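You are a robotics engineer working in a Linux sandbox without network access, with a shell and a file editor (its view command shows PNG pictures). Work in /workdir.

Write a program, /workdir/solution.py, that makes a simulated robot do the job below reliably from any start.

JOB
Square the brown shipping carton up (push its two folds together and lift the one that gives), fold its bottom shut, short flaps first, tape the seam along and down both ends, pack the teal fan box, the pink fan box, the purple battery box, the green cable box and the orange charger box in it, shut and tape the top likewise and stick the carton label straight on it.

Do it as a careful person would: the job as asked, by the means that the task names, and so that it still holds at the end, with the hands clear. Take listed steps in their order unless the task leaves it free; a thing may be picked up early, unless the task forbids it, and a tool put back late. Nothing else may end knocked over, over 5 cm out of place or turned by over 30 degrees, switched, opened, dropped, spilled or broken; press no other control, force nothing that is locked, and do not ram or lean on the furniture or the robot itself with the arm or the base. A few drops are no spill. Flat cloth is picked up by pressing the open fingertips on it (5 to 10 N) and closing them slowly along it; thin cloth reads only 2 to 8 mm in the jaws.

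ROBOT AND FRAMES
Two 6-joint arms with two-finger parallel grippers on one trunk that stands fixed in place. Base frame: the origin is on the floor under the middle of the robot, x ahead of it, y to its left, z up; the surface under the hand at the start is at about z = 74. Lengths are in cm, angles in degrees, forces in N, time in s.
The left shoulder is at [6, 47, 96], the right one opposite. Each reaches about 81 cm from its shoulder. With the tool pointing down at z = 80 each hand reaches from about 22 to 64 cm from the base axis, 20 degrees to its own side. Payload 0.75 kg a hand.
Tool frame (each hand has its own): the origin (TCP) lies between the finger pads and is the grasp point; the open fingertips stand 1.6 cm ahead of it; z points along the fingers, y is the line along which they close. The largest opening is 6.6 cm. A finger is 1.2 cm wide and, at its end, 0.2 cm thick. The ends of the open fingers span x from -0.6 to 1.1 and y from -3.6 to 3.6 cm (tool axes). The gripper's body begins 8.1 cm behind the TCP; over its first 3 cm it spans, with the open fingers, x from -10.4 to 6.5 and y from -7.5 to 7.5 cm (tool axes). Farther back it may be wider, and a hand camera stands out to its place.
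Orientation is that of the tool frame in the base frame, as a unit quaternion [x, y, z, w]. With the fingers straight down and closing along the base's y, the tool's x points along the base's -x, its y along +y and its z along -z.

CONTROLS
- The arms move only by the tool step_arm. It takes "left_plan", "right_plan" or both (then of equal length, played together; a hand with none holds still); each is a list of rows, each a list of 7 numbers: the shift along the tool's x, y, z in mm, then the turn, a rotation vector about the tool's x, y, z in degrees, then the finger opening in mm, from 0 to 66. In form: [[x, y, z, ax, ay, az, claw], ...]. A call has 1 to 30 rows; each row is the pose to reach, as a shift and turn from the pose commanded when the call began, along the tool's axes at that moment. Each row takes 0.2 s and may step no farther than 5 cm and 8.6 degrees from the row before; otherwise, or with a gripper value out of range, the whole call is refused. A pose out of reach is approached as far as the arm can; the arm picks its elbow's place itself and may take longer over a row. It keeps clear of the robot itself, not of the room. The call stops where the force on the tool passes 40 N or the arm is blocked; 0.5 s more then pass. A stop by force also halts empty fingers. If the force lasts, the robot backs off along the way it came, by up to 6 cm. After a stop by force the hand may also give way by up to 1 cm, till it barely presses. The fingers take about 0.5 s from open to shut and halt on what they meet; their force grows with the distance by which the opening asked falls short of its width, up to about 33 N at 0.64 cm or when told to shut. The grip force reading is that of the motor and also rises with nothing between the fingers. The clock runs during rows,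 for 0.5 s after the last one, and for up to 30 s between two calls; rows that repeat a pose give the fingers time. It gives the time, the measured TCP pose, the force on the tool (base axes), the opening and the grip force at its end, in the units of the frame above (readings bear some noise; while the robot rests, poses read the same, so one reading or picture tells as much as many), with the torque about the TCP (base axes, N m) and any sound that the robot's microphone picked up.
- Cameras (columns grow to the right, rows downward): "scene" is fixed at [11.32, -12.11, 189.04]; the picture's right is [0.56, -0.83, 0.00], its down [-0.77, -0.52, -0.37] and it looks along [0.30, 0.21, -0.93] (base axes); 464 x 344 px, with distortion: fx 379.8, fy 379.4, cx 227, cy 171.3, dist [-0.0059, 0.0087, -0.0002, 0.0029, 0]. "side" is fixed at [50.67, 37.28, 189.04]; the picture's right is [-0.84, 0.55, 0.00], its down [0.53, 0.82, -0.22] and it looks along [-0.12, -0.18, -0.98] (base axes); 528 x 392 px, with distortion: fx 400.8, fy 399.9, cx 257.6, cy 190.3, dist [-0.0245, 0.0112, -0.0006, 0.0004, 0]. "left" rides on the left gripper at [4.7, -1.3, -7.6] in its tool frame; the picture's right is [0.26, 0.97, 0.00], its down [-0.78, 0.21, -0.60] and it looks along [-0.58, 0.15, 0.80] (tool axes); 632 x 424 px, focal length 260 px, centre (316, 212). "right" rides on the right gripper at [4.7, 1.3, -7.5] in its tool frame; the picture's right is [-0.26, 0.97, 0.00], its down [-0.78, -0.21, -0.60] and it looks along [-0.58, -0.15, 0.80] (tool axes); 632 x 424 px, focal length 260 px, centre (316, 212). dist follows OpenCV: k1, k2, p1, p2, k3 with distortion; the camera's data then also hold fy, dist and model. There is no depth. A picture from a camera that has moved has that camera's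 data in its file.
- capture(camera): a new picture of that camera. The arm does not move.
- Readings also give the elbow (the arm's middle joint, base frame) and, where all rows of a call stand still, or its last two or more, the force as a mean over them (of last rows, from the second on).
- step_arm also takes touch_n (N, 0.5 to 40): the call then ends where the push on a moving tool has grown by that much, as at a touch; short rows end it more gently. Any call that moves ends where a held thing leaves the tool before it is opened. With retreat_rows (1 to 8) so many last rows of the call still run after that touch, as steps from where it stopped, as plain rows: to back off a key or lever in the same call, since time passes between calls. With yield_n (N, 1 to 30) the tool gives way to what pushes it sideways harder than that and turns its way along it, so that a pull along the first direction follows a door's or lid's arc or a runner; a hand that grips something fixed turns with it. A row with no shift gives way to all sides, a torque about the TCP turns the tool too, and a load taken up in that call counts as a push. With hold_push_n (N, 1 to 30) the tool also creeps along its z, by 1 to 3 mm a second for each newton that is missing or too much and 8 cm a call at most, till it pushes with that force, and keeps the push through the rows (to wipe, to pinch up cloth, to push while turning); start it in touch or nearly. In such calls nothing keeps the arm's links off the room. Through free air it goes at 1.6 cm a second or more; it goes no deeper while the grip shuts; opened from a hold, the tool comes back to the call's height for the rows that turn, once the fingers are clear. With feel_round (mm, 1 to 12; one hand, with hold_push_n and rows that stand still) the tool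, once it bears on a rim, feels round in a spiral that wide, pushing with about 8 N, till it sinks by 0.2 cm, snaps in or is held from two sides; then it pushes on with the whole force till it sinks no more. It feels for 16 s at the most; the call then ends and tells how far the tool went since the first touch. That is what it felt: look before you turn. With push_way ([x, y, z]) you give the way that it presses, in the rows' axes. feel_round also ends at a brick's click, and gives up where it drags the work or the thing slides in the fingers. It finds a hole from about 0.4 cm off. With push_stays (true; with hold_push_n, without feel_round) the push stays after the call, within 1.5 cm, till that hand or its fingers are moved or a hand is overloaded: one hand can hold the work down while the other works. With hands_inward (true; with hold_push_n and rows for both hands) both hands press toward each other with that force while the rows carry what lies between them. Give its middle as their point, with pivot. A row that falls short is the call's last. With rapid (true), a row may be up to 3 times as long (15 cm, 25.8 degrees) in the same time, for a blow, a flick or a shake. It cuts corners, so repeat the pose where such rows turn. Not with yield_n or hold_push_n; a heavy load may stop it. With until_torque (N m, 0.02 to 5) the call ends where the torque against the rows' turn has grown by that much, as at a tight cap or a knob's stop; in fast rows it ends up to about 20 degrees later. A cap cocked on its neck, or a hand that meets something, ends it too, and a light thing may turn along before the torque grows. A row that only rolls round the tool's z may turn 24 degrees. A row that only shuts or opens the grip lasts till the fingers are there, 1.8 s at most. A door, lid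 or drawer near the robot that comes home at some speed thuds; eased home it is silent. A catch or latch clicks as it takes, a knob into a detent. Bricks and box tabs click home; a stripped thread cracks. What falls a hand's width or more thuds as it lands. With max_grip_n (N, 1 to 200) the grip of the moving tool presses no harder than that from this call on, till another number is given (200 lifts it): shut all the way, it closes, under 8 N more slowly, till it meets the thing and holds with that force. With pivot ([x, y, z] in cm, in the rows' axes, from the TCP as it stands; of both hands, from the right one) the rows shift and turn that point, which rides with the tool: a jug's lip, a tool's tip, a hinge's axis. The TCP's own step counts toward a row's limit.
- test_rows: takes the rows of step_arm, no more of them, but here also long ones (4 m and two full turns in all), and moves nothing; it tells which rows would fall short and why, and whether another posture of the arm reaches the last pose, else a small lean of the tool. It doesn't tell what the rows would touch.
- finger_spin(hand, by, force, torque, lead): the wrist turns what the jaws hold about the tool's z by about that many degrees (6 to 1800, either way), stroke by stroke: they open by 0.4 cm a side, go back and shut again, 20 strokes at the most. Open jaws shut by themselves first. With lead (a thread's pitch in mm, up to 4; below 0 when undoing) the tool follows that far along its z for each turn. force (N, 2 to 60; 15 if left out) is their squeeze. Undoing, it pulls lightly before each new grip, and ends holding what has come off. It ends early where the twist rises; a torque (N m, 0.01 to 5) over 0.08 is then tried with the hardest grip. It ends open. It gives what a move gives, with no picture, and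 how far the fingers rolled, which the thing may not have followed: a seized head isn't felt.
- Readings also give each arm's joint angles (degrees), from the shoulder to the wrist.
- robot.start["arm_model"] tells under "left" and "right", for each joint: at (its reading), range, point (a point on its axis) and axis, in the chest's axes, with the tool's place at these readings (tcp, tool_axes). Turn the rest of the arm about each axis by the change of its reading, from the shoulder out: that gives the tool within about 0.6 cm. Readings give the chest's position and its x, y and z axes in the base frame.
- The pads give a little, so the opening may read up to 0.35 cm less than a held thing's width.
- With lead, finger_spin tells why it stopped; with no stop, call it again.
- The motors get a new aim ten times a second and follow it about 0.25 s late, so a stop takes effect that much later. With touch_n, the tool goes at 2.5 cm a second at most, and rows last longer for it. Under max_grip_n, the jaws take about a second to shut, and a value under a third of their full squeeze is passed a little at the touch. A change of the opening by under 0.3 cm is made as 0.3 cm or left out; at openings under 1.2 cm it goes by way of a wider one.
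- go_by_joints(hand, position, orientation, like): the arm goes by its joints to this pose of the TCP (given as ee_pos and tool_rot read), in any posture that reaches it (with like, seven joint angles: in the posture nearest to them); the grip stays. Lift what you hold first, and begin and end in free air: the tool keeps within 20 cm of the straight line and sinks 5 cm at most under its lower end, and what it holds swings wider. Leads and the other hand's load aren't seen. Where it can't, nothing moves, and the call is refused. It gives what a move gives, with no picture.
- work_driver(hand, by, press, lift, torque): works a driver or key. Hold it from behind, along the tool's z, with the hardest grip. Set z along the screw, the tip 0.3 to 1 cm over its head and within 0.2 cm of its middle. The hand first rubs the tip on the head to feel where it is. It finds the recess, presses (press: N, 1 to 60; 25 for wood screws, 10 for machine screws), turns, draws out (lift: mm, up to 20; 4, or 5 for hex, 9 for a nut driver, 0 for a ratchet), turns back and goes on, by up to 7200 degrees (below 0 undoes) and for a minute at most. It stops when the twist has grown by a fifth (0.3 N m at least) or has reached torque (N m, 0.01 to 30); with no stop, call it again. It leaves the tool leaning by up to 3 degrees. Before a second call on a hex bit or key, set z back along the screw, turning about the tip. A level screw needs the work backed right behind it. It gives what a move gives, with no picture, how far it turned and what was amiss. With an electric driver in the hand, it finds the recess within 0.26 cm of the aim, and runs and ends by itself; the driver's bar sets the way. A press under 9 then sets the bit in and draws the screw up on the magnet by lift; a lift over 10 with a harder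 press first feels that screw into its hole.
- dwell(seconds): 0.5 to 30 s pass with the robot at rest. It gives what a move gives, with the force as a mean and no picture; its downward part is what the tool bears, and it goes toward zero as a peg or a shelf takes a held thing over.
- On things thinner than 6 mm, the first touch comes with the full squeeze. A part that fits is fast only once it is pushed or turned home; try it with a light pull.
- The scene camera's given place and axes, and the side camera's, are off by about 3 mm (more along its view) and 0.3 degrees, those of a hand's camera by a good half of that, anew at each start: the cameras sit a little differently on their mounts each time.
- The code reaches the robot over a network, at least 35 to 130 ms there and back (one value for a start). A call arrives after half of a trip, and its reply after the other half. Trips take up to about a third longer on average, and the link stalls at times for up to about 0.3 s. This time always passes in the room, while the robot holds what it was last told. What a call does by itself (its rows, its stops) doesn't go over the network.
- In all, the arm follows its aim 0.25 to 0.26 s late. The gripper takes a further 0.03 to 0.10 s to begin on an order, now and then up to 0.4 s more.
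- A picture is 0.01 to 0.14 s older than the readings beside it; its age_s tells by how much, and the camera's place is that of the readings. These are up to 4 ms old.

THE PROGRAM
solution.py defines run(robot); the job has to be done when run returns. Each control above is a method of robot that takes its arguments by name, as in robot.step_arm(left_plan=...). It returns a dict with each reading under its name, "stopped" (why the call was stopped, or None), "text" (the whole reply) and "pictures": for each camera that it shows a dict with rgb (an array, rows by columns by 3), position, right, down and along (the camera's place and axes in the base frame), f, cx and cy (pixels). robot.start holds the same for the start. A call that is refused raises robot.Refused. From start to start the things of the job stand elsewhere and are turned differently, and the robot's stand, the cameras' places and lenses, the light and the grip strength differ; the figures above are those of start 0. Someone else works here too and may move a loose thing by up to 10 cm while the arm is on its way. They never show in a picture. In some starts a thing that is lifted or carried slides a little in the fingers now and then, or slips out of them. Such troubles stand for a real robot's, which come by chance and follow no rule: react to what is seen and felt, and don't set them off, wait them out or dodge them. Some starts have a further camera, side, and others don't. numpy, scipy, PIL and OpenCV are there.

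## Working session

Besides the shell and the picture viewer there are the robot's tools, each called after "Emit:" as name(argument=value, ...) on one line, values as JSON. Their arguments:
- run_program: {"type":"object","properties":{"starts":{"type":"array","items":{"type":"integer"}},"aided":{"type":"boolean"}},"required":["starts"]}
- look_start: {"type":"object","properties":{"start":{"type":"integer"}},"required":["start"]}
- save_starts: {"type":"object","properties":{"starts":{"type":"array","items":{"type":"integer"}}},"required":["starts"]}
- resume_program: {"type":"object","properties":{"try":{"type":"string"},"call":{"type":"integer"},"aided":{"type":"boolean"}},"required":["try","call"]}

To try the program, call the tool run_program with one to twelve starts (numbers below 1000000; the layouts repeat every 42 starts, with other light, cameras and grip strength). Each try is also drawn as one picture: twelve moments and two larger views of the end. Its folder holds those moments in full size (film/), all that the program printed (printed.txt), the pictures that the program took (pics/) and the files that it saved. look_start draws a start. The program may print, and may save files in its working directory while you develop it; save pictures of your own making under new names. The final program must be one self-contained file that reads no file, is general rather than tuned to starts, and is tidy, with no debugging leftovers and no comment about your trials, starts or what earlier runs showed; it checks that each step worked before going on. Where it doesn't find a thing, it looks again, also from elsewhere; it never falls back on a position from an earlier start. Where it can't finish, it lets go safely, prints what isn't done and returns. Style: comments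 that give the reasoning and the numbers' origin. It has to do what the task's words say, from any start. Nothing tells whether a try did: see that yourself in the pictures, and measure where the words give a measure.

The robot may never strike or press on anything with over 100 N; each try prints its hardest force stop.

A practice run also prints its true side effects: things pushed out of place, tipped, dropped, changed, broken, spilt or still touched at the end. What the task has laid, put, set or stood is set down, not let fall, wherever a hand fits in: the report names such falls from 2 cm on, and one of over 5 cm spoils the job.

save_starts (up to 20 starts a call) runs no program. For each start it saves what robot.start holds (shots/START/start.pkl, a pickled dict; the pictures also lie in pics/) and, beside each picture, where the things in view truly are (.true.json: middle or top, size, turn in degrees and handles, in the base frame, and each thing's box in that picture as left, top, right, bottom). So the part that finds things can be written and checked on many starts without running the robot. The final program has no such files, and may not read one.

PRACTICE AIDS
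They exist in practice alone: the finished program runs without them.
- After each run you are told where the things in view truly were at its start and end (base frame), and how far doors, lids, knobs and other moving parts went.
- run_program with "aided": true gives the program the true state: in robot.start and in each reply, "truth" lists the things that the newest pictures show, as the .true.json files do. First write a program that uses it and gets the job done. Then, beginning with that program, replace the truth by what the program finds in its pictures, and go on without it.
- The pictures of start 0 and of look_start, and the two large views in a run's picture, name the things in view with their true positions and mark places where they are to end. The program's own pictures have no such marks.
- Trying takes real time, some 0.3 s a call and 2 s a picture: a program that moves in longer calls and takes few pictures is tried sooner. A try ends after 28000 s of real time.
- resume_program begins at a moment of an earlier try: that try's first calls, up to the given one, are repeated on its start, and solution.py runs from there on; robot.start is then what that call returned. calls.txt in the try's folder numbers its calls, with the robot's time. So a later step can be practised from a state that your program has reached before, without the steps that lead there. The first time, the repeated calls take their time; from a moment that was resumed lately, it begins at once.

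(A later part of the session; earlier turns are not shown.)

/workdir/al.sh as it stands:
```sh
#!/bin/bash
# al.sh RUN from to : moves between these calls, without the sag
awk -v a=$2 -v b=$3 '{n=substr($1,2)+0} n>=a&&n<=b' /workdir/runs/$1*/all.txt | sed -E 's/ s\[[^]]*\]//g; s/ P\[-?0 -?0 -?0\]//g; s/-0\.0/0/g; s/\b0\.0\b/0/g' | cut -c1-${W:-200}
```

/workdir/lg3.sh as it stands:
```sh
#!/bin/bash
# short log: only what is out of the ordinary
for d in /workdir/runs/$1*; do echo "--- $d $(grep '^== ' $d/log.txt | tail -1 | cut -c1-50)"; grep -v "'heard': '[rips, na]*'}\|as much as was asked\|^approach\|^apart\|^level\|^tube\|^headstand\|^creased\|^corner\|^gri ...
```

Emit:
run_program(starts=[0,17,3,28,29,21], aided=true)

```text
start 0: the program ran to its end; ended at 858 s after 543 calls; force stops 0; side effects: none; picture: runs/155_start0/film.png
truly, at the start (base frame, cm): brown shipping carton middle [40.9, 17.8, 74.2], turned -93.0 degrees; teal fan box middle [38.7, 37.8, 77.3], turned -7.0 degrees; brown shipping carton inside top [36.4, 18.0, 83.3], turned -93.0 degrees; pink fan box middle [48.0, 48.9, 77.3], turned 175.0 degrees; purple battery box middle [23.4, 54.9, 75.2], turned -101.0 degrees; green cable box middle [45.5, 59.1, 75.2], turned 5.0 degrees; orange charger box middle [31.3, 58.6, 75.7], turned -82.0 degrees; carton label middle [45.5, -39.3, 81.5], turned -68.0 degrees; brown shipping carton back bottom flap middle [30.4, 0.3, 75.2], turned to 0.0 degrees (shut 90.0, open 0.0); brown shipping carton back wall middle [40.0, -0.2, 75.2], turned to 178.0 degrees (shut 90.0, open 0.0); brown shipping carton front bottom flap middle [31.3, 18.2, 74.2], turned to 0.0 degrees (shut 90.0, open 0.0); brown shipping carton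 left bottom flap middle [31.8, 21.7, 74.9], turned to 0.0 degrees (shut 90.0, open 0.0); brown shipping carton back top flap middle [49.6, -0.7, 75.2], turned to 0.0 degrees (shut 90.0, open 0.0); brown shipping carton left wall middle [41.1, 21.3, 74.9], turned to 2.0 degrees (shut 90.0, open 0.0); brown shipping carton front top flap middle [50.5, 17.3, 74.2], turned to 0.0 degrees (shut 90.0, open 0.0); red tape gun middle [39.1, -21.9, 76.9], turned 2.0 degrees
truly, at the end (base frame, cm): brown shipping carton middle [50.2, 2.4, 79.2], turned -93.0 degrees; carton label middle [45.8, 2.8, 84.5], turned -3.0 degrees; brown shipping carton right top flap middle [40.4, -5.4, 83.9], turned to 90.0 degrees (shut 90.0, open 0.0); brown shipping carton left top flap middle [41.5, 10.8, 83.9], turned to 90.0 degrees (shut 90.0, open 0.0); brown shipping carton right wall middle [40.2, -9.9, 79.2], turned to 89.0 degrees (shut 90.0, open 0.0); brown shipping carton back top flap middle [36.4, 2.9, 84.3], turned to 90.0 degrees (shut 90.0, open 0.0); red tape gun middle [39.4, -21.7, 76.9], turned 3.0 degrees; brown shipping carton left wall middle [41.7, 15.4, 79.2], turned to 89.0 degrees (shut 90.0, open 0.0); brown shipping carton front top flap middle [45.6, 2.6, 84.3], turned to 90.2 degrees (shut 90.0, open 0.0); brown shipping carton back wall middle [31.8, 3.1, 79.2], turned to 91.0 degrees (shut 90.0, open 0.0); label feeder middle [48.0, -38.3, 77.7], turned -68.0 degrees
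truly, parts that move: brown shipping carton back bottom flap turns from 90 (shut) to 0 (open) degrees: 0 at the start, -0.5 to 90.3 on the way, 90 at the end; brown shipping carton back wall turns from 90 (shut) to 0 (open) degrees: 178 at the start, 45 to 178 on the way, 91 at the end; brown shipping carton front bottom flap turns from 90 (shut) to 0 (open) degrees: 0 at the start, 0 to 90.3 on the way, 90 at the end; brown shipping carton left bottom flap turns from 90 (shut) to 0 (open) degrees: 0 at the start, -1.4 to 109.8 on the way, 89.8 at the end; brown shipping carton back top flap turns from 90 (shut) to 0 (open) degrees: 0 at the start, -17 to 90.3 on the way, 90 at the end; brown shipping carton left wall turns from 90 (shut) to 0 (open) degrees: 2 at the start, 2 to 135 on the way, 89 at the end; brown shipping carton front top flap turns from 90 (shut) to 0 (open) degrees: 0 at the start, -17.8 to 90.3 on the way, 90.2 at the end; brown shipping carton left top flap turns from 90 (shut) to 0 (open) degrees: 0 at the start, -1.8 to 105.8 on the way, 90 at the end

start 17: the program ran to its end; ended at 992 s after 633 calls; force stops 0; side effects: none; picture: runs/155_start17/film.png
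truly, at the start (base frame, cm): brown shipping carton middle [36.2, 12.0, 74.2], turned -94.0 degrees; teal fan box middle [48.9, 31.9, 77.3], turned -179.0 degrees; brown shipping carton inside top [31.7, 12.4, 83.3], turned -94.0 degrees; pink fan box middle [51.9, 47.7, 77.3], turned -61.0 degrees; purple battery box middle [27.9, 32.0, 75.2], turned 135.0 degrees; green cable box middle [25.9, 43.4, 75.2], turned -89.0 degrees; orange charger box middle [37.4, 48.0, 75.7], turned -45.0 degrees; carton label middle [58.7, -40.3, 81.5], turned -97.0 degrees; brown shipping carton back bottom flap middle [25.3, -5.2, 75.2], turned to 0.0 degrees (shut 90.0, open 0.0); brown shipping carton back wall middle [34.9, -5.9, 75.2], turned to 178.0 degrees (shut 90.0, open 0.0); brown shipping carton right bottom flap middle [25.4, -8.8, 74.5], turned to -0.0 degrees (shut 90.0, open 0.0); brown shipping carton front bottom flap middle [26.5, 12.7, 74.2], turned to 0.0 degrees (shut 90.0, open 0.0); brown shipping carton left bottom flap middle [27.2, 16.2, 74.9], turned to 0.0 degrees (shut 90.0, open 0.0); brown shipping carton left wall middle [36.4, 15.5, 74.9], turned to 2.0 degrees (shut 90.0, open 0.0); brown shipping carton back top flap middle [44.5, -6.6, 75.2], turned to 0.0 degrees (shut 90.0, open 0.0); brown shipping carton front top flap middle [45.8, 11.3, 74.2], turned to 0.0 degrees (shut 90.0, open 0.0)
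truly, at the end (base frame, cm): brown shipping carton middle [50.7, 4.6, 79.2], turned -93.0 degrees; carton label middle [46.0, 4.7, 84.5], turned -3.0 degrees; brown shipping carton left top flap middle [42.1, 12.9, 83.9], turned to 90.0 degrees (shut 90.0, open 0.0); brown shipping carton right top flap middle [41.0, -3.3, 83.9], turned to 90.0 degrees (shut 90.0, open 0.0); brown shipping carton left wall middle [42.2, 17.4, 79.2], turned to 88.0 degrees (shut 90.0, open 0.0); brown shipping carton right wall middle [40.9, -7.9, 79.2], turned to 88.0 degrees (shut 90.0, open 0.0); brown shipping carton back top flap middle [36.9, 4.7, 84.3], turned to 90.1 degrees (shut 90.0, open 0.0); brown shipping carton back wall middle [32.4, 5.0, 79.2], turned to 92.0 degrees (shut 90.0, open 0.0); brown shipping carton front top flap middle [46.2, 4.8, 84.3], turned to 90.2 degrees (shut 90.0, open 0.0); red tape gun middle [49.4, -27.4, 76.9], turned 6.0 degrees; brown shipping carton back bottom flap middle [36.9, 4.7, 74.2], turned to 90.0 degrees (shut 90.0, open 0.0)
truly, parts that move: brown shipping carton back bottom flap turns from 90 (shut) to 0 (open) degrees: 0 at the start, -1.4 to 90.3 on the way, 90 at the end; brown shipping carton back wall turns from 90 (shut) to 0 (open) degrees: 178 at the start, 45 to 178 on the way, 92 at the end; brown shipping carton right bottom flap turns from 90 (shut) to 0 (open) degrees: -0 at the start, -1.9 to 110.3 on the way, 89.8 at the end; brown shipping carton front bottom flap turns from 90 (shut) to 0 (open) degrees: 0 at the start, -0.1 to 90.3 on the way, 90 at the end; brown shipping carton left bottom flap turns from 90 (shut) to 0 (open) degrees: 0 at the start, -0.9 to 109.8 on the way, 89.8 at the end; brown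 shipping carton left wall turns from 90 (shut) to 0 (open) degrees: 2 at the start, 2 to 135 on the way, 88 at the end; brown shipping carton back top flap turns from 90 (shut) to 0 (open) degrees: 0 at the start, -18.5 to 90.3 on the way, 90.1 at the end; brown shipping carton front top flap turns from 90 (shut) to 0 (open) degrees: 0 at the start, -16.6 to 90.3 on the way, 90.2 at the end

start 3: the program ran to its end; ended at 928 s after 571 calls; force stops 0; side effects: none; picture: runs/155_start3/film.png
truly, at the start (base frame, cm): brown shipping carton middle [39.0, 14.0, 74.2], turned -90.0 degrees; teal fan box middle [59.2, 22.4, 77.3], turned -95.0 degrees; brown shipping carton inside top [34.5, 14.0, 83.3], turned -90.0 degrees; pink fan box middle [53.4, 41.7, 77.3], turned 150.0 degrees; purple battery box middle [41.0, 29.9, 75.2], turned -6.0 degrees; green cable box middle [33.9, 44.5, 75.2], turned -178.0 degrees; orange charger box middle [29.6, 54.5, 75.7], turned 30.0 degrees; carton label middle [49.5, -39.0, 81.5], turned -90.0 degrees; brown shipping carton back bottom flap middle [29.4, -4.0, 75.2], turned to 0.0 degrees (shut 90.0, open 0.0); brown shipping carton right bottom flap middle [29.8, -7.5, 74.5], turned to -0.0 degrees (shut 90.0, open 0.0); brown shipping carton back wall middle [39.0, -4.0, 75.2], turned to 178.0 degrees (shut 90.0, open 0.0); brown shipping carton left bottom flap middle [29.8, 17.5, 74.9], turned to 0.0 degrees (shut 90.0, open 0.0); brown shipping carton left wall middle [39.0, 17.5, 74.9], turned to 2.0 degrees (shut 90.0, open 0.0); brown shipping carton front bottom flap middle [29.4, 14.0, 74.2], turned to 0.0 degrees (shut 90.0, open 0.0); brown shipping carton back top flap middle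 [48.6, -4.0, 75.2], turned to 0.0 degrees (shut 90.0, open 0.0); brown shipping carton left top flap middle [48.2, 17.5, 74.9], turned to 0.0 degrees (shut 90.0, open 0.0)
truly, at the end (base frame, cm): brown shipping carton middle [54.2, 2.5, 79.2], turned -95.0 degrees; carton label middle [49.6, 2.9, 84.5], turned -5.0 degrees; brown shipping carton right top flap middle [44.4, -4.8, 83.9], turned to 89.9 degrees (shut 90.0, open 0.0); brown shipping carton left top flap middle [45.8, 11.3, 83.9], turned to 89.9 degrees (shut 90.0, open 0.0); brown shipping carton right wall middle [44.0, -9.4, 79.2], turned to 89.8 degrees (shut 90.0, open 0.0); red tape gun middle [40.9, -25.9, 76.9], turned 10.0 degrees; brown shipping carton back top flap middle [40.5, 3.6, 84.3], turned to 89.8 degrees (shut 90.0, open 0.0); brown shipping carton left wall middle [46.2, 15.9, 79.2], turned to 89.8 degrees (shut 90.0, open 0.0); brown shipping carton back wall middle [35.9, 4.0, 79.2], turned to 90.2 degrees (shut 90.0, open 0.0); brown shipping carton front top flap middle [49.7, 2.9, 84.3], turned to 90.2 degrees (shut 90.0, open 0.0); label feeder middle [52.1, -39.0, 77.7], turned -90.0 degrees
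truly, parts that move: brown shipping carton back bottom flap turns from 90 (shut) to 0 (open) degrees: 0 at the start, -1 to 90.3 on the way, 90 at the end; brown shipping carton right bottom flap turns from 90 (shut) to 0 (open) degrees: -0 at the start, -1.1 to 110.2 on the way, 89.7 at the end; brown shipping carton back wall turns from 90 (shut) to 0 (open) degrees: 178 at the start, 45 to 178 on the way, 90.2 at the end; brown shipping carton left bottom flap turns from 90 (shut) to 0 (open) degrees: 0 at the start, -1 to 109.6 on the way, 89.8 at the end; brown shipping carton left wall turns from 90 (shut) to 0 (open) degrees: 2 at the start, 2 to 135 on the way, 89.8 at the end; brown shipping carton front bottom flap turns from 90 (shut) to 0 (open) degrees: 0 at the start, 0 to 90.3 on the way, 90 at the end; brown shipping carton back top flap turns from 90 (shut) to 0 (open) degrees: 0 at the start, -20.1 to 90.3 on the way, 89.8 at the end; brown shipping carton left top flap turns from 90 (shut) to 0 (open) degrees: 0 at the start, -0.2 to 105.9 on the way, 89.9 at the end

start 28: the program ran to its end; ended at 922 s after 568 calls; force stops 0; side effects: none; picture: runs/155_start28/film.png
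truly, at the start (base frame, cm): brown shipping carton middle [37.5, 15.8, 74.2], turned -68.0 degrees; teal fan box middle [56.9, 26.0, 77.3], turned -88.0 degrees; brown shipping carton inside top [33.4, 14.2, 83.3], turned -68.0 degrees; pink fan box middle [40.6, 53.0, 77.3], turned -87.0 degrees; purple battery box middle [31.4, 59.1, 75.2], turned -110.0 degrees; green cable box middle [51.5, 56.3, 75.2], turned -64.0 degrees; orange charger box middle [38.7, 39.0, 75.7], turned 169.0 degrees; carton label middle [40.3, -40.8, 81.5], turned -55.0 degrees; brown shipping carton back bottom flap middle [35.2, -4.4, 75.2], turned to 0.0 degrees (shut 90.0, open 0.0); brown shipping carton front bottom flap middle [28.6, 12.3, 74.2], turned to 0.0 degrees (shut 90.0, open 0.0); brown shipping carton right bottom flap middle [36.9, -7.6, 74.5], turned to -0.0 degrees (shut 90.0, open 0.0); brown shipping carton left bottom flap middle [27.6, 15.7, 74.9], turned to 0.0 degrees (shut 90.0, open 0.0); brown shipping carton back wall middle [44.2, -0.9, 75.2], turned to 178.0 degrees (shut 90.0, open 0.0); brown shipping carton left wall middle [36.2, 19.1, 74.9], turned to 2.0 degrees (shut 90.0, open 0.0); brown shipping carton back top flap middle [53.1, 2.7, 75.2], turned to 0.0 degrees (shut 90.0, open 0.0); brown shipping carton front top flap middle [46.5, 19.4, 74.2], turned to 0.0 degrees (shut 90.0, open 0.0)
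truly, at the end (base frame, cm): brown shipping carton middle [59.3, 2.5, 79.2], turned -94.0 degrees; carton label middle [55.5, 3.2, 84.5], turned -4.0 degrees; brown shipping carton right top flap middle [49.8, -4.8, 83.9], turned to 89.9 degrees (shut 90.0, open 0.0); red tape gun middle [43.0, -20.5, 76.9], turned -2.0 degrees; brown shipping carton left top flap middle [50.6, 11.5, 83.9], turned to 89.9 degrees (shut 90.0, open 0.0); brown shipping carton right wall middle [49.3, -9.3, 79.2], turned to 91.7 degrees (shut 90.0, open 0.0); brown shipping carton back top flap middle [45.6, 3.9, 84.3], turned to 90.1 degrees (shut 90.0, open 0.0); brown shipping carton left wall middle [51.0, 16.0, 79.2], turned to 91.7 degrees (shut 90.0, open 0.0); label feeder middle [42.5, -39.3, 77.7], turned -55.0 degrees; brown shipping carton back wall middle [41.0, 4.2, 79.2], turned to 88.3 degrees (shut 90.0, open 0.0); brown shipping carton front top flap middle [54.8, 2.8, 84.3], turned to 90.1 degrees (shut 90.0, open 0.0)
truly, parts that move: brown shipping carton back bottom flap turns from 90 (shut) to 0 (open) degrees: 0 at the start, -0.4 to 90.3 on the way, 90 at the end; brown shipping carton front bottom flap turns from 90 (shut) to 0 (open) degrees: 0 at the start, 0 to 90.3 on the way, 90.1 at the end; brown shipping carton right bottom flap turns from 90 (shut) to 0 (open) degrees: -0 at the start, -0 to 111 on the way, 89.8 at the end; brown shipping carton left bottom flap turns from 90 (shut) to 0 (open) degrees: 0 at the start, -1.4 to 109.9 on the way, 89.8 at the end; brown shipping carton back wall turns from 90 (shut) to 0 (open) degrees: 178 at the start, 45 to 178 on the way, 88.3 at the end; brown shipping carton left wall turns from 90 (shut)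 to 0 (open) degrees: 2 at the start, 2 to 135 on the way, 91.7 at the end; brown shipping carton back top flap turns from 90 (shut) to 0 (open) degrees: 0 at the start, -17.9 to 90.3 on the way, 90.1 at the end; brown shipping carton front top flap turns from 90 (shut) to 0 (open) degrees: 0 at the start, -18.3 to 90.3 on the way, 90.1 at the end

start 29: the program ran to its end; ended at 927 s after 593 calls; force stops 0; side effects: none; picture: runs/155_start29/film.png
truly, at the start (base frame, cm): brown shipping carton middle [40.5, 21.0, 74.2], turned -85.0 degrees; teal fan box middle [52.4, 42.6, 77.3], turned -9.0 degrees; brown shipping carton inside top [36.1, 20.6, 83.4], turned -85.0 degrees; pink fan box middle [54.1, 57.0, 77.3], turned -38.0 degrees; purple battery box middle [38.9, 40.6, 75.2], turned 86.0 degrees; green cable box middle [30.4, 47.1, 75.2], turned -16.0 degrees; orange charger box middle [35.2, 57.0, 75.7], turned 72.0 degrees; carton label middle [48.4, -31.5, 81.5], turned -102.0 degrees; brown shipping carton back bottom flap middle [32.4, 2.2, 75.2], turned to 0.0 degrees (shut 90.0, open 0.0); brown shipping carton right bottom flap middle [33.1, -1.2, 74.5], turned to -0.0 degrees (shut 90.0, open 0.0); brown shipping carton back wall middle [42.0, 3.1, 75.2], turned to 178.0 degrees (shut 90.0, open 0.0); brown shipping carton right wall middle [42.3, -0.5, 74.5], turned to 2.0 degrees (shut 90.0, open 0.0); brown shipping carton front bottom flap middle [30.9, 20.2, 74.2], turned to 0.0 degrees (shut 90.0, open 0.0); brown shipping carton left bottom flap middle [31.0, 23.7, 74.9], turned to 0.0 degrees (shut 90.0, open 0.0); brown shipping carton back top flap middle [51.6, 3.9, 75.2], turned to 0.0 degrees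 (shut 90.0, open 0.0); red tape gun middle [46.3, -15.6, 76.9], turned 10.0 degrees
truly, at the end (base frame, cm): brown shipping carton middle [52.6, 6.1, 79.2], turned -94.0 degrees; carton label middle [48.0, 6.6, 84.5], turned -6.0 degrees; brown shipping carton left top flap middle [44.1, 14.8, 83.9], turned to 90.0 degrees (shut 90.0, open 0.0); brown shipping carton back top flap middle [38.8, 6.9, 84.3], turned to 90.1 degrees (shut 90.0, open 0.0); brown shipping carton right top flap middle [42.7, -1.4, 83.9], turned to 90.0 degrees (shut 90.0, open 0.0); brown shipping carton left wall middle [44.3, 19.3, 79.2], turned to 89.1 degrees (shut 90.0, open 0.0); brown shipping carton right wall middle [42.4, -6.0, 79.2], turned to 89.1 degrees (shut 90.0, open 0.0); brown shipping carton back wall middle [34.2, 7.3, 79.2], turned to 91.0 degrees (shut 90.0, open 0.0); red tape gun middle [45.7, -17.6, 76.9], turned 5.0 degrees; brown shipping carton front top flap middle [48.0, 6.5, 84.3], turned to 90.2 degrees (shut 90.0, open 0.0); label feeder middle [51.0, -32.1, 77.7], turned -102.0 degrees
truly, parts that move: brown shipping carton back bottom flap turns from 90 (shut) to 0 (open) degrees: 0 at the start, 0 to 90.3 on the way, 90 at the end; brown shipping carton right bottom flap turns from 90 (shut) to 0 (open) degrees: -0 at the start, -0.3 to 110.5 on the way, 89.8 at the end; brown shipping carton back wall turns from 90 (shut) to 0 (open) degrees: 178 at the start, 45 to 178 on the way, 91 at the end; brown shipping carton right wall turns from 90 (shut) to 0 (open) degrees: 2 at the start, 2 to 135 on the way, 89.1 at the end; brown shipping carton front bottom flap turns from 90 (shut) to 0 (open) degrees: 0 at the start, 0 to 90.3 on the way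, 90 at the end; brown shipping carton left bottom flap turns from 90 (shut) to 0 (open) degrees: 0 at the start, -0.7 to 109.7 on the way, 89.8 at the end; brown shipping carton back top flap turns from 90 (shut) to 0 (open) degrees: 0 at the start, -19 to 90.3 on the way, 90.1 at the end; brown shipping carton left wall turns from 90 (shut) to 0 (open) degrees: 2 at the start, 2 to 135 on the way, 89.1 at the end

start 21: the program ran to its end; ended at 874 s after 550 calls; force stops 0; side effects: none; picture: runs/155_start21/film.png
truly, at the start (base frame, cm): brown shipping carton middle [39.0, 19.0, 74.2], turned -90.0 degrees; teal fan box middle [48.0, 38.5, 77.3], turned 0.0 degrees; brown shipping carton inside top [34.5, 19.0, 83.3], turned -90.0 degrees; pink fan box middle [51.7, 56.1, 77.3], turned -19.0 degrees; purple battery box middle [31.0, 35.1, 75.2], turned 14.0 degrees; green cable box middle [25.3, 45.4, 75.2], turned -104.0 degrees; orange charger box middle [30.8, 59.0, 75.7], turned -15.0 degrees; carton label middle [49.5, -34.0, 81.5], turned -90.0 degrees; brown shipping carton back bottom flap middle [29.4, 1.0, 75.2], turned to 0.0 degrees (shut 90.0, open 0.0); brown shipping carton right bottom flap middle [29.8, -2.5, 74.5], turned to -0.0 degrees (shut 90.0, open 0.0); brown shipping carton back wall middle [39.0, 1.0, 75.2], turned to 178.0 degrees (shut 90.0, open 0.0); brown shipping carton front bottom flap middle [29.4, 19.0, 74.2], turned to 0.0 degrees (shut 90.0, open 0.0); brown shipping carton back top flap middle [48.6, 1.0, 75.2], turned to 0.0 degrees (shut 90.0, open 0.0); brown shipping carton right top flap middle [48.2, -2.5, 74.5], turned to -0.0 degrees (shut 90.0, open 0.0); brown shipping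 carton left bottom flap middle [29.8, 22.5, 74.9], turned to 0.0 degrees (shut 90.0, open 0.0); brown shipping carton left wall middle [39.0, 22.5, 74.9], turned to 2.0 degrees (shut 90.0, open 0.0)
truly, at the end (base frame, cm): brown shipping carton middle [51.7, 1.8, 79.2], turned -96.0 degrees; carton label middle [46.9, 2.6, 84.5], turned -7.0 degrees; brown shipping carton right top flap middle [41.9, -5.0, 83.9], turned to 90.0 degrees (shut 90.0, open 0.0); brown shipping carton left top flap middle [43.3, 11.2, 83.9], turned to 90.0 degrees (shut 90.0, open 0.0); brown shipping carton right wall middle [41.2, -9.5, 79.2], turned to 92.0 degrees (shut 90.0, open 0.0); brown shipping carton back top flap middle [38.1, 3.9, 84.3], turned to 90.1 degrees (shut 90.0, open 0.0); brown shipping carton left wall middle [44.0, 15.7, 79.2], turned to 92.0 degrees (shut 90.0, open 0.0); red tape gun middle [40.7, -21.4, 76.9], turned 10.0 degrees; brown shipping carton back wall middle [33.5, 4.4, 79.2], turned to 88.0 degrees (shut 90.0, open 0.0); brown shipping carton front top flap middle [47.1, 2.3, 84.3], turned to 90.2 degrees (shut 90.0, open 0.0); label feeder middle [52.1, -34.0, 77.7], turned -90.0 degrees
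truly, parts that move: brown shipping carton back bottom flap turns from 90 (shut) to 0 (open) degrees: 0 at the start, -1 to 90.3 on the way, 90 at the end; brown shipping carton right bottom flap turns from 90 (shut) to 0 (open) degrees: -0 at the start, -1.7 to 111 on the way, 89.8 at the end; brown shipping carton back wall turns from 90 (shut) to 0 (open) degrees: 178 at the start, 45 to 178 on the way, 88 at the end; brown shipping carton front bottom flap turns from 90 (shut) to 0 (open) degrees: 0 at the start, 0 to 90.3 on the way, 90 at the end; brown shipping carton back top flap turns from 90 (shut) to 0 (open) degrees: 0 at the start, -17.8 to 90.3 on the way, 90.1 at the end; brown shipping carton right top flap turns from 90 (shut) to 0 (open) degrees: -0 at the start, -0 to 105.8 on the way, 90 at the end; brown shipping carton left bottom flap turns from 90 (shut) to 0 (open) degrees: 0 at the start, -1.4 to 110.5 on the way, 89.8 at the end; brown shipping carton left wall turns from 90 (shut) to 0 (open) degrees: 2 at the start, 2 to 135 on the way, 92 at the end
```

```bash
cd /workdir; ./lg3.sh 155; cat strips.py | head -40
```

```text
--- /workdir/runs/155_start0 == 17 sticking the label on: call 543 t=858 cpu=1 
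taped: 0 19 5 19 0 19 7 19  aims: 7 stuck (([4.8, 0.3, 0. ]), (0.20470516667974437))
--- /workdir/runs/155_start17 == 17 sticking the label on: call 633 t=991 cpu=1 
retry the fingers missed the teal box
retry the left hand does not reach [26. 38. 89.]
   ! 507 {'row 2 (right hand)': 'SLIP'} [('38.5 17.2 85.5', '-1 2 3'), ('37.8 -22.8 108.7', '0 -1 -1')]
While putting the tape gun back, the arm was stopped: row 2 (right hand): SLIP.
back None
tumbled [ 20.4 -13.5  84.2   6.7   4.9 303.8] (-0.5, 0, 15, 115)
While putting the tape gun back, the fingers missed the tape gun.
back None
tumbled [ 20.2 -13.7  84.5   6.9   5.2 266. ] (-0.5, 0, 0, 115)
While putting the tape gun back, the right hand does not reach [ 41. -19.  94.].
While putting the tape gun back, the right hand does not reach [ 41. -19.  95.].
While putting the tape gun back, the right hand does not reach [ 41. -19.  95.].
While putting the tape gun back, the right hand does not reach [ 41. -19.  95.].
While putting the tape gun back, the right hand does not reach [ 41. -19.  95.].
FAILED in 16 call 569 Trouble('the tape gun cannot be put back') C[48.2 4.6 79.2]-92/90 btf90 carton[58.7 -40.3 81.5]-97/0 ftf90 gun[49.4 -27.4 76.9]6/0 roller[62.2 -26.1 69.3]11 label[61.3 -40.6 77.7
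While taping the top to the other end, the tape gun cannot be put back.
While putting the tape gun back, the right hand does not reach [ 41. -19.  95.].
While putting the tape gun back, the right hand does not reach [ 41. -19.  95.].
While putting the tape gun back, the right hand does not reach [ 41. -19.  95.].
While putting the tape gun back, the right hand does not reach [ 41. -19.  95.].
While putting the tape gun back, the right hand does not reach [ 41. -19.  95.].
While putting the tape gun back, the right hand does not reach [ 41. -19.  95.].
While putting the tape gun back, the right hand does not reach [ 41. -19.  95.].
While putting the tape gun back, the right hand does not reach [ 41. -19.  95.].
While letting go, the tape gun cannot be put back.
While letting go, the right hand does not reach [ 41. -14.  98.].
taped: 0 19 4 19 0 19 7 19  aims: 6 stuck (([4.7, 0.1, 0. ]), (0.1976746840022372))
--- /workdir/runs/155_start21 == 17 sticking the label on: call 550 t=874 cpu=1 
taped: 0 19 7 19 0 19 5 19  aims: 7 stuck (([4.4, 0. , 0. ]), (-0.5954511035917847))
--- /workdir/runs/155_start28 == 17 sticking the label on: call 568 t=922 cpu=1 
taped: 0 19 7 19 0 19 5 19  aims: 8 stuck (([5.7, 0.3, 0. ]), (0.14413402928448704))
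--- /workdir/runs/155_start29 == 17 sticking the label on: call 593 t=926 cpu=2 
taped: 0 19 5 17 19 0 19 7 19  aims: 7 stuck (([4.8, 0.1, 0. ]), (-1.6085638082759601))
--- /workdir/runs/155_start3 == 17 sticking the label on: call 571 t=928 cpu=1 
   ! 304 {'row 8 (left hand)': 'SLIP'} [('53.1 41.6 92.0', '-3 -1 -1'), ('27.8 -21.0 108.8', '-0 -0 0')]
taped: 0 19 5 19 0 19 7 19  aims: 6 stuck (([4.5, 0.1, 0. ]), (-0.34163961024665923))
import sys,re,glob
for d in sorted(sum((glob.glob(f'/workdir/runs/{r}*') for r in sys.argv[1:]),[])):
    L=[l for l in open(d+'/all.txt')]; S=[l.strip()[6:] for l in open(d+'/log.txt') if l.startswith('strip')]
    grp=[];cur=[]
    for l in L:
        if ' roll:' in l: cur.append(l)
        elif cur and 'touch' not in l and 'lay_strip' not in l:
            if len(cur)>4: grp.append(cur)
            cur=[]
    for g,s in zip(grp,S):
        o=[]
        for l in g[1:-1]:
            e=re.search(r'e\[([^]]*)\]',l).group(1); F=re.search(r'F\[([^]]*)\]',l).group(1).split()
            o.append(f"{e.replace('-0.0','0').replace('0.0','0')}/{F[1]},{F[2]}")
        print(d[-10:],g[0].split()[0],' | '.join(o),s.replace("'",'').replace('rip','r').replace('snap','S').replace(' ',''))
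```

```bash
cd /workdir; ./al.sh 155_start17 500 585 | grep -v sweep; grep -n -B3 -A3 "^retry" runs/155_start17/log.txt | sed 's/np.float64//g' | cut -c1-150
```

```text
#500 roll:1716 R p[37.9 -9.7 84.5] e[0.2 -0.4 -0.2] P[-0 -1 -8] F[3 2 4] o2.30
#501 roll:1716 R p[38.5 -12.1 85.4] e[0.2 -0.7 -0.5] P[-0 -2 -1] F[0 0 -2] o2.30
#502 roll:1716 R p[38.2 -11.0 83.3] e[-0.1 0 -0.4] P[0 0 -1] F[1 -1 -3] o2.30
#503 roll:1716 R p[38.1 -8.6 82.8] e[-0.1 -0.1 -0.3] P[0 6 -3] F[-1 -8 2] o2.30
#504 roll:1716 R p[38.0 -8.6 80.6] e[-0.2 -0.2 -0.4] P[0 6 -3] F[0 -7 1] o2.30
#505 roll:1716 R p[37.2 -10.4 80.3] e[-1.0 0.7 -0.2] P[0 3 -2] F[-4 -3 -5] o2.27
#506 roll:1716 R p[38.2 -18.0 80.3] e[-0.1 -0.1 -0.2] F[6 2 -4] o2.27
#507 return_gun:1660 R p[37.7 -22.0 107.2] e[0 0 0] F[0 -1 -1] o0.00
#508 push_again:350 L p[42.4 16.1 85.2] e[0.2 -0.3 0.8] P[0 0 -12] F[-1 6 30] o6.59
#509 return_gun:1663 R p[37.7 -22.0 107.2] e[0 0 0] F[2 0 1] o5.56
#510 lift:883 R p[37.9 -22.0 107.2] e[0.2 0 0] F[5 2 2] o5.56
#511 gun_is_back:1646 R p[45.8 -27.0 77.0] e[-0.2 0.1 0] F[-4 -3 -3] o6.59
#523 fetch_gun:1624 R p[23.3 -13.6 107.2] e[-0.1 -0.4 -0.3] F[-1 -4 -2] o5.59
#524 fetch_gun:1625 R p[17.7 -15.1 89.6] e[0.2 0.2 0.1] F[-0 0 2] o5.59
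#525 touch:339 R p[20.0 -13.7 84.4] e[0.1 -0.1 0.2] F[-1 -3 1] o5.59
#526 push_again:350 L p[42.4 16.1 85.1] e[0.2 -0.3 0.7] P[0 0 -12] F[-1 4 28] o6.59
#527 fetch_gun:1627 R p[20.0 -13.5 84.4] e[0.2 0.1 0.2] F[-2 -1 4] o3.70
#528 push_again:350 L p[42.4 16.1 85.1] e[0.2 -0.3 0.7] P[0 0 -12] F[-3 3 27] o6.59
#529 return_gun:1663 R p[20.1 -13.5 84.5] e[0.2 0.1 0.2] F[-0 -2 -0] o5.59
#530 lift:883 R p[19.9 -13.8 100.4] e[0 -0.2 -0.2] F[1 -0 -3] o5.59
#531 gun_is_back:1646 R p[45.6 -26.2 77.0] e[-0.3 0.8 0] F[-4 -1 -1] o6.59
#543 fetch_gun:1624 R p[23.3 -13.4 107.1] e[0.1 -0.1 -0.4] F[-1 -5 -3] o5.59
#544 fetch_gun:1625 R p[17.6 -13.9 90.0] e[0.4 0.2 0] F[-0 0 3] o5.59
#545 touch:339 R p[19.7 -13.7 84.8] e[0 0 0.3] F[-0 2 3] o5.59
#546 push_again:350 L p[42.5 16.1 85.2] e[0.3 -0.3 0.8] P[0 0 -12] F[-2 2 27] o6.59
#547 fetch_gun:1627 R p[19.7 -13.8 84.7] e[0 -0.1 0.2] F[-2 -1 5] o3.38
#548 fetch_gun:1636 R p[22.7 -13.5 107.2] e[-0.6 -0.2 -0.3] F[0 -3 -6] o3.38
#549 fetch_gun:1637 R p[48.2 -25.9 108.7] e[-0.2 0 0.3] F[-8 -5 -9] o3.38
#550 put_gun:1566 R p[48.6 -25.5 104.9] e[0.1 0.4 -0.5] F[11 5 -2] o3.38
#551 put_gun:1567 R p[49.0 -28.6 97.4] e[0.2 0.3 1.5] F[0 1 4] o3.40
#552 put_gun:1569 R p[41.0 -28.6 82.9] e[-0.1 0.2 0.3] F[-4 -2 -1] o3.35
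#553 put_gun:1571 R p[40.8 -28.2 80.9] e[0.1 0.6 0.3] F[-4 -3 -2] o3.38
#554 put_gun:1575 R p[40.7 -28.2 80.9] e[0 0.6 0.3] F[0 2 0] o5.56
#555 put_gun:1576 R p[40.9 -18.7 88.0] e[0.1 0.2 0.5] F[-5 -6 0] o5.56
#556 return_gun:1663 R p[40.9 -18.7 88.0] e[0.1 0.2 0.5] F[-4 -6 1] o5.56
#556 lift:883 R p[40.9 -18.7 88.0] e[0.1 0.2 -2.6] F[-4 -6 1] o5.56
#557 push_again:350 L p[42.5 16.0 85.2] e[0.3 -0.3 0.8] P[0 0 -12] F[-1 1 26] o6.59
#558 return_gun:1663 R p[41.0 -18.7 87.9] e[0.1 0.3 -2.7] F[-5 -7 0] o5.56
#558 lift:883 R p[41.0 -18.7 87.9] e[0.1 0.3 -5.0] F[-5 -7 0] o5.56
#559 push_again:350 L p[42.5 16.0 85.2] e[0.3 -0.3 0.8] P[0 0 -12] F[-2 2 27] o6.59
#560 return_gun:1663 R p[41.0 -18.8 87.9] e[0.2 0.2 -5.0] F[-5 -5 1] o5.56
#560 lift:883 R p[41.0 -18.8 87.9] e[0.2 0.2 -5.0] F[-5 -5 1] o5.56
#561 push_again:350 L p[42.5 16.0 85.2] e[0.3 -0.3 0.8] P[0 0 -12] F[-1 2 26] o6.59
#562 return_gun:1663 R p[41.0 -18.7 88.0] e[0.2 0.2 -5.0] F[-5 -5 1] o5.56
#562 lift:883 R p[41.0 -18.7 88.0] e[0.2 0.2 -5.0] F[-5 -5 1] o5.56
#563 push_again:350 L p[42.5 16.0 85.2] e[0.3 -0.3 0.8] P[0 0 -12] F[-2 2 26] o6.59
#564 return_gun:1663 R p[41.0 -18.7 88.0] e[0.2 0.2 -5.0] F[-4 -5 2] o5.56
#564 lift:883 R p[41.0 -18.7 88.0] e[0.2 0.2 -5.0] F[-4 -5 2] o5.56
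#565 push_again:350 L p[42.5 16.0 85.2] e[0.3 -0.3 0.8] P[0 0 -12] F[-2 3 26] o6.59
#570 return_gun:1663 R p[41.0 -18.7 87.9] e[0.2 0.2 -5.1] F[-3 -4 2] o5.56
#570 lift:883 R p[41.0 -18.7 87.9] e[0.2 0.2 -5.1] F[-3 -4 2] o5.56
#571 push_again:350 L p[42.5 16.0 85.2] e[0.3 -0.3 0.8] P[0 0 -12] F[-1 2 27] o6.59
#572 return_gun:1663 R p[41.0 -18.7 87.9] e[0.2 0.2 -5.0] F[-3 -4 0] o5.56
#572 lift:883 R p[41.0 -18.7 87.9] e[0.2 0.2 -5.0] F[-3 -4 0] o5.56
#573 push_again:350 L p[42.5 16.0 85.2] e[0.3 -0.3 0.8] P[0 0 -12] F[-1 2 26] o6.59
#574 return_gun:1663 R p[41.0 -18.7 87.9] e[0.2 0.2 -5.0] F[-3 -4 1] o5.56
#574 lift:883 R p[41.0 -18.7 87.9] e[0.2 0.2 -5.0] F[-3 -4 1] o5.56
#575 push_again:350 L p[42.5 16.0 85.2] e[0.3 -0.3 0.8] P[0 0 -12] F[-1 2 26] o6.59
#576 return_gun:1663 R p[41.0 -18.7 87.9] e[0.2 0.2 -5.0] F[-2 -2 0] o5.56
#576 lift:883 R p[41.0 -18.7 87.9] e[0.2 0.2 -5.0] F[-2 -2 0] o5.56
#577 push_again:350 L p[42.5 16.0 85.2] e[0.3 -0.3 0.8] P[0 0 -12] F[-1 2 26] o6.59
#578 return_gun:1663 R p[41.0 -18.7 87.9] e[0.2 0.2 -5.0] F[-2 -4 -0] o5.56
#578 lift:883 R p[41.0 -18.7 87.9] e[0.2 0.2 -5.0] F[-2 -4 -0] o5.56
#579 push_again:350 L p[42.5 16.0 85.2] e[0.3 -0.3 0.8] P[0 0 -12] F[-1 4 27] o6.59
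#580 return_gun:1663 R p[41.0 -18.7 88.0] e[0.2 0.3 -5.0] F[-1 -3 1] o5.56
#580 lift:883 R p[41.0 -18.7 88.0] e[0.2 0.3 -5.0] F[-1 -3 1] o5.56
#581 push_again:350 L p[42.5 16.0 85.2] e[0.3 -0.3 0.8] P[0 0 -12] F[-0 3 26] o6.59
#582 return_gun:1663 R p[41.0 -18.7 87.9] e[0.2 0.2 -5.1] F[-2 -3 -0] o5.56
#582 lift:883 R p[41.0 -18.7 87.9] e[0.2 0.2 -5.1] F[-2 -3 -0] o5.56
#583 push_again:350 L p[42.5 16.0 85.2] e[0.3 -0.3 0.8] P[0 0 -12] F[-2 2 27] o6.59
#584 return_gun:1663 R p[41.0 -18.7 87.9] e[0.2 0.2 -5.1] F[-2 -2 1] o5.56
#584 lift:883 R p[41.0 -18.7 87.9] e[0.2 0.2 -5.1] F[-2 -2 1] o5.56
#585 push_again:350 L p[42.5 16.0 85.2] e[0.3 -0.3 0.8] P[0 0 -12] F[-1 3 26] o6.59
51-grip teal Place(x=(49.16410171859342), y=(32.07520800444127), yaw=(3.2177289231674706)) 90 0
52-   ! 257 {'stopped in row 3 (left hand)': 'the force on the tool changed by as much as was asked; the c'} [('49.6 31.5 82.1', '1 0 2'), ('28.1 -20.
53-   ! 258 {'stopped in row 2 (left hand)': 'the force on the tool changed by as much as was asked; the c'} [('49.8 30.8 82.1', '-1 1 4'), ('28.1 -20
54:retry the fingers missed the teal box
55-approach teal box [49.2 32.1  3.2] [42.2 31.1  2.9]
56-approach teal box [42.2 31.1  2.9] [42.1 31.1  3.2]
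57-grip teal Place(x=(42.09711917443317), y=(31.14221330333108), yaw=(3.2327780564013153)) 90 0
--
64-== 10 packing the purple box: call 321 t=502 cpu=0 carton 38.4 4.3 -1 | C[29.6 3.9 79.3]89/90 carton[58.7 -40.3 81.5]-97/0 ftf1
65-approach green box [ 25.7  43.7 -87.9] [ 25.5  43.6 -88.9]
66-grip green Place(x=(25.496850995276397), y=(43.57623140128435), yaw=(-88.8858480071922)) 75 -7
67:retry the left hand does not reach [26. 38. 89.]
68-approach green box [ 25.5  43.6 -88.9] [ 25.7  43.3 -89.7]
69-grip green Place(x=(25.669784624580625), y=(43.28145828464766), yaw=(-89.67694645577048)) 75 -7
70-== 11 packing the green box: call 348 t=544 cpu=1 carton 38.4 4.3 -1 | C[29.6 3.9 79.3]89/90 carton[58.7 -40.3 81.5]-97/0 ftf1
```

```bash
cd /workdir; grep -h "hold_down\|push_again" runs/155_start17/all.txt runs/155_start3/all.txt runs/154_start13/all.txt | grep "P\[0 0 -12\]\|push_again" | sed -E 's/ s\[[^]]*\]//g' | awk 'NR<8 || NR>26' | cut -c1-110 | head -40
```

```text
#131 push_again:350 L p[37.7 10.9 94.1] e[0.5 -0.2 0.7] P[-0 -0 -12] F[2 -2 16] o6.56
#178 hold_down:1753 L p[36.5 15.6 93.8] e[0.1 0.0 0.4] P[0 0 -12] F[0 2 23] o6.59
#208 push_again:350 L p[36.6 15.7 93.7] e[0.2 0.1 0.3] P[0 0 -12] F[-0 -0 25] o6.59
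#431 push_again:350 L p[42.1 11.6 85.2] e[0.4 -0.2 0.7] P[-0 0 -12] F[-4 1 21] o6.59
#485 hold_down:1753 L p[42.4 16.1 85.3] e[0.2 -0.2 0.9] P[0 0 -12] F[-4 4 25] o6.59
#508 push_again:350 L p[42.4 16.1 85.2] e[0.2 -0.3 0.8] P[0 0 -12] F[-1 6 30] o6.59
#526 push_again:350 L p[42.4 16.1 85.1] e[0.2 -0.3 0.7] P[0 0 -12] F[-1 4 28] o6.59
#492 hold_down:1753 L p[47.2 15.2 85.0] e[0.5 0.0 0.6] P[0 0 -12] F[-2 2 23] o6.55
#523 push_again:350 L p[47.2 15.5 84.7] e[0.6 0.3 0.3] P[0 0 -12] F[6 -2 18] o6.61
#115 push_again:350 L p[38.0 11.5 93.9] e[0.3 -0.0 0.4] P[-0 0 -12] F[-0 0 20] o6.59
#153 push_again:350 L p[38.0 11.6 93.9] e[0.3 0.0 0.4] P[-0 0 -12] F[2 -1 17] o6.59
#200 hold_down:1749 L p[38.6 15.1 93.8] e[0.1 -0.2 0.4] P[0 0 -12] F[0 -1 22] o6.59
#230 push_again:350 L p[38.8 15.3 93.8] e[0.3 -0.0 0.4] P[0 0 -12] F[4 -1 22] o6.59
#444 push_again:350 L p[41.0 11.3 85.0] e[0.2 -0.0 0.5] P[-0 -0 -12] F[1 -0 19] o6.59
#498 hold_down:1749 L p[42.7 15.8 84.9] e[0.3 -0.1 0.5] P[0 0 -12] F[2 -1 23] o6.59
#527 push_again:350 L p[42.6 16.1 84.6] e[0.3 0.1 0.2] P[0 0 -12] F[1 0 23] o6.59
```

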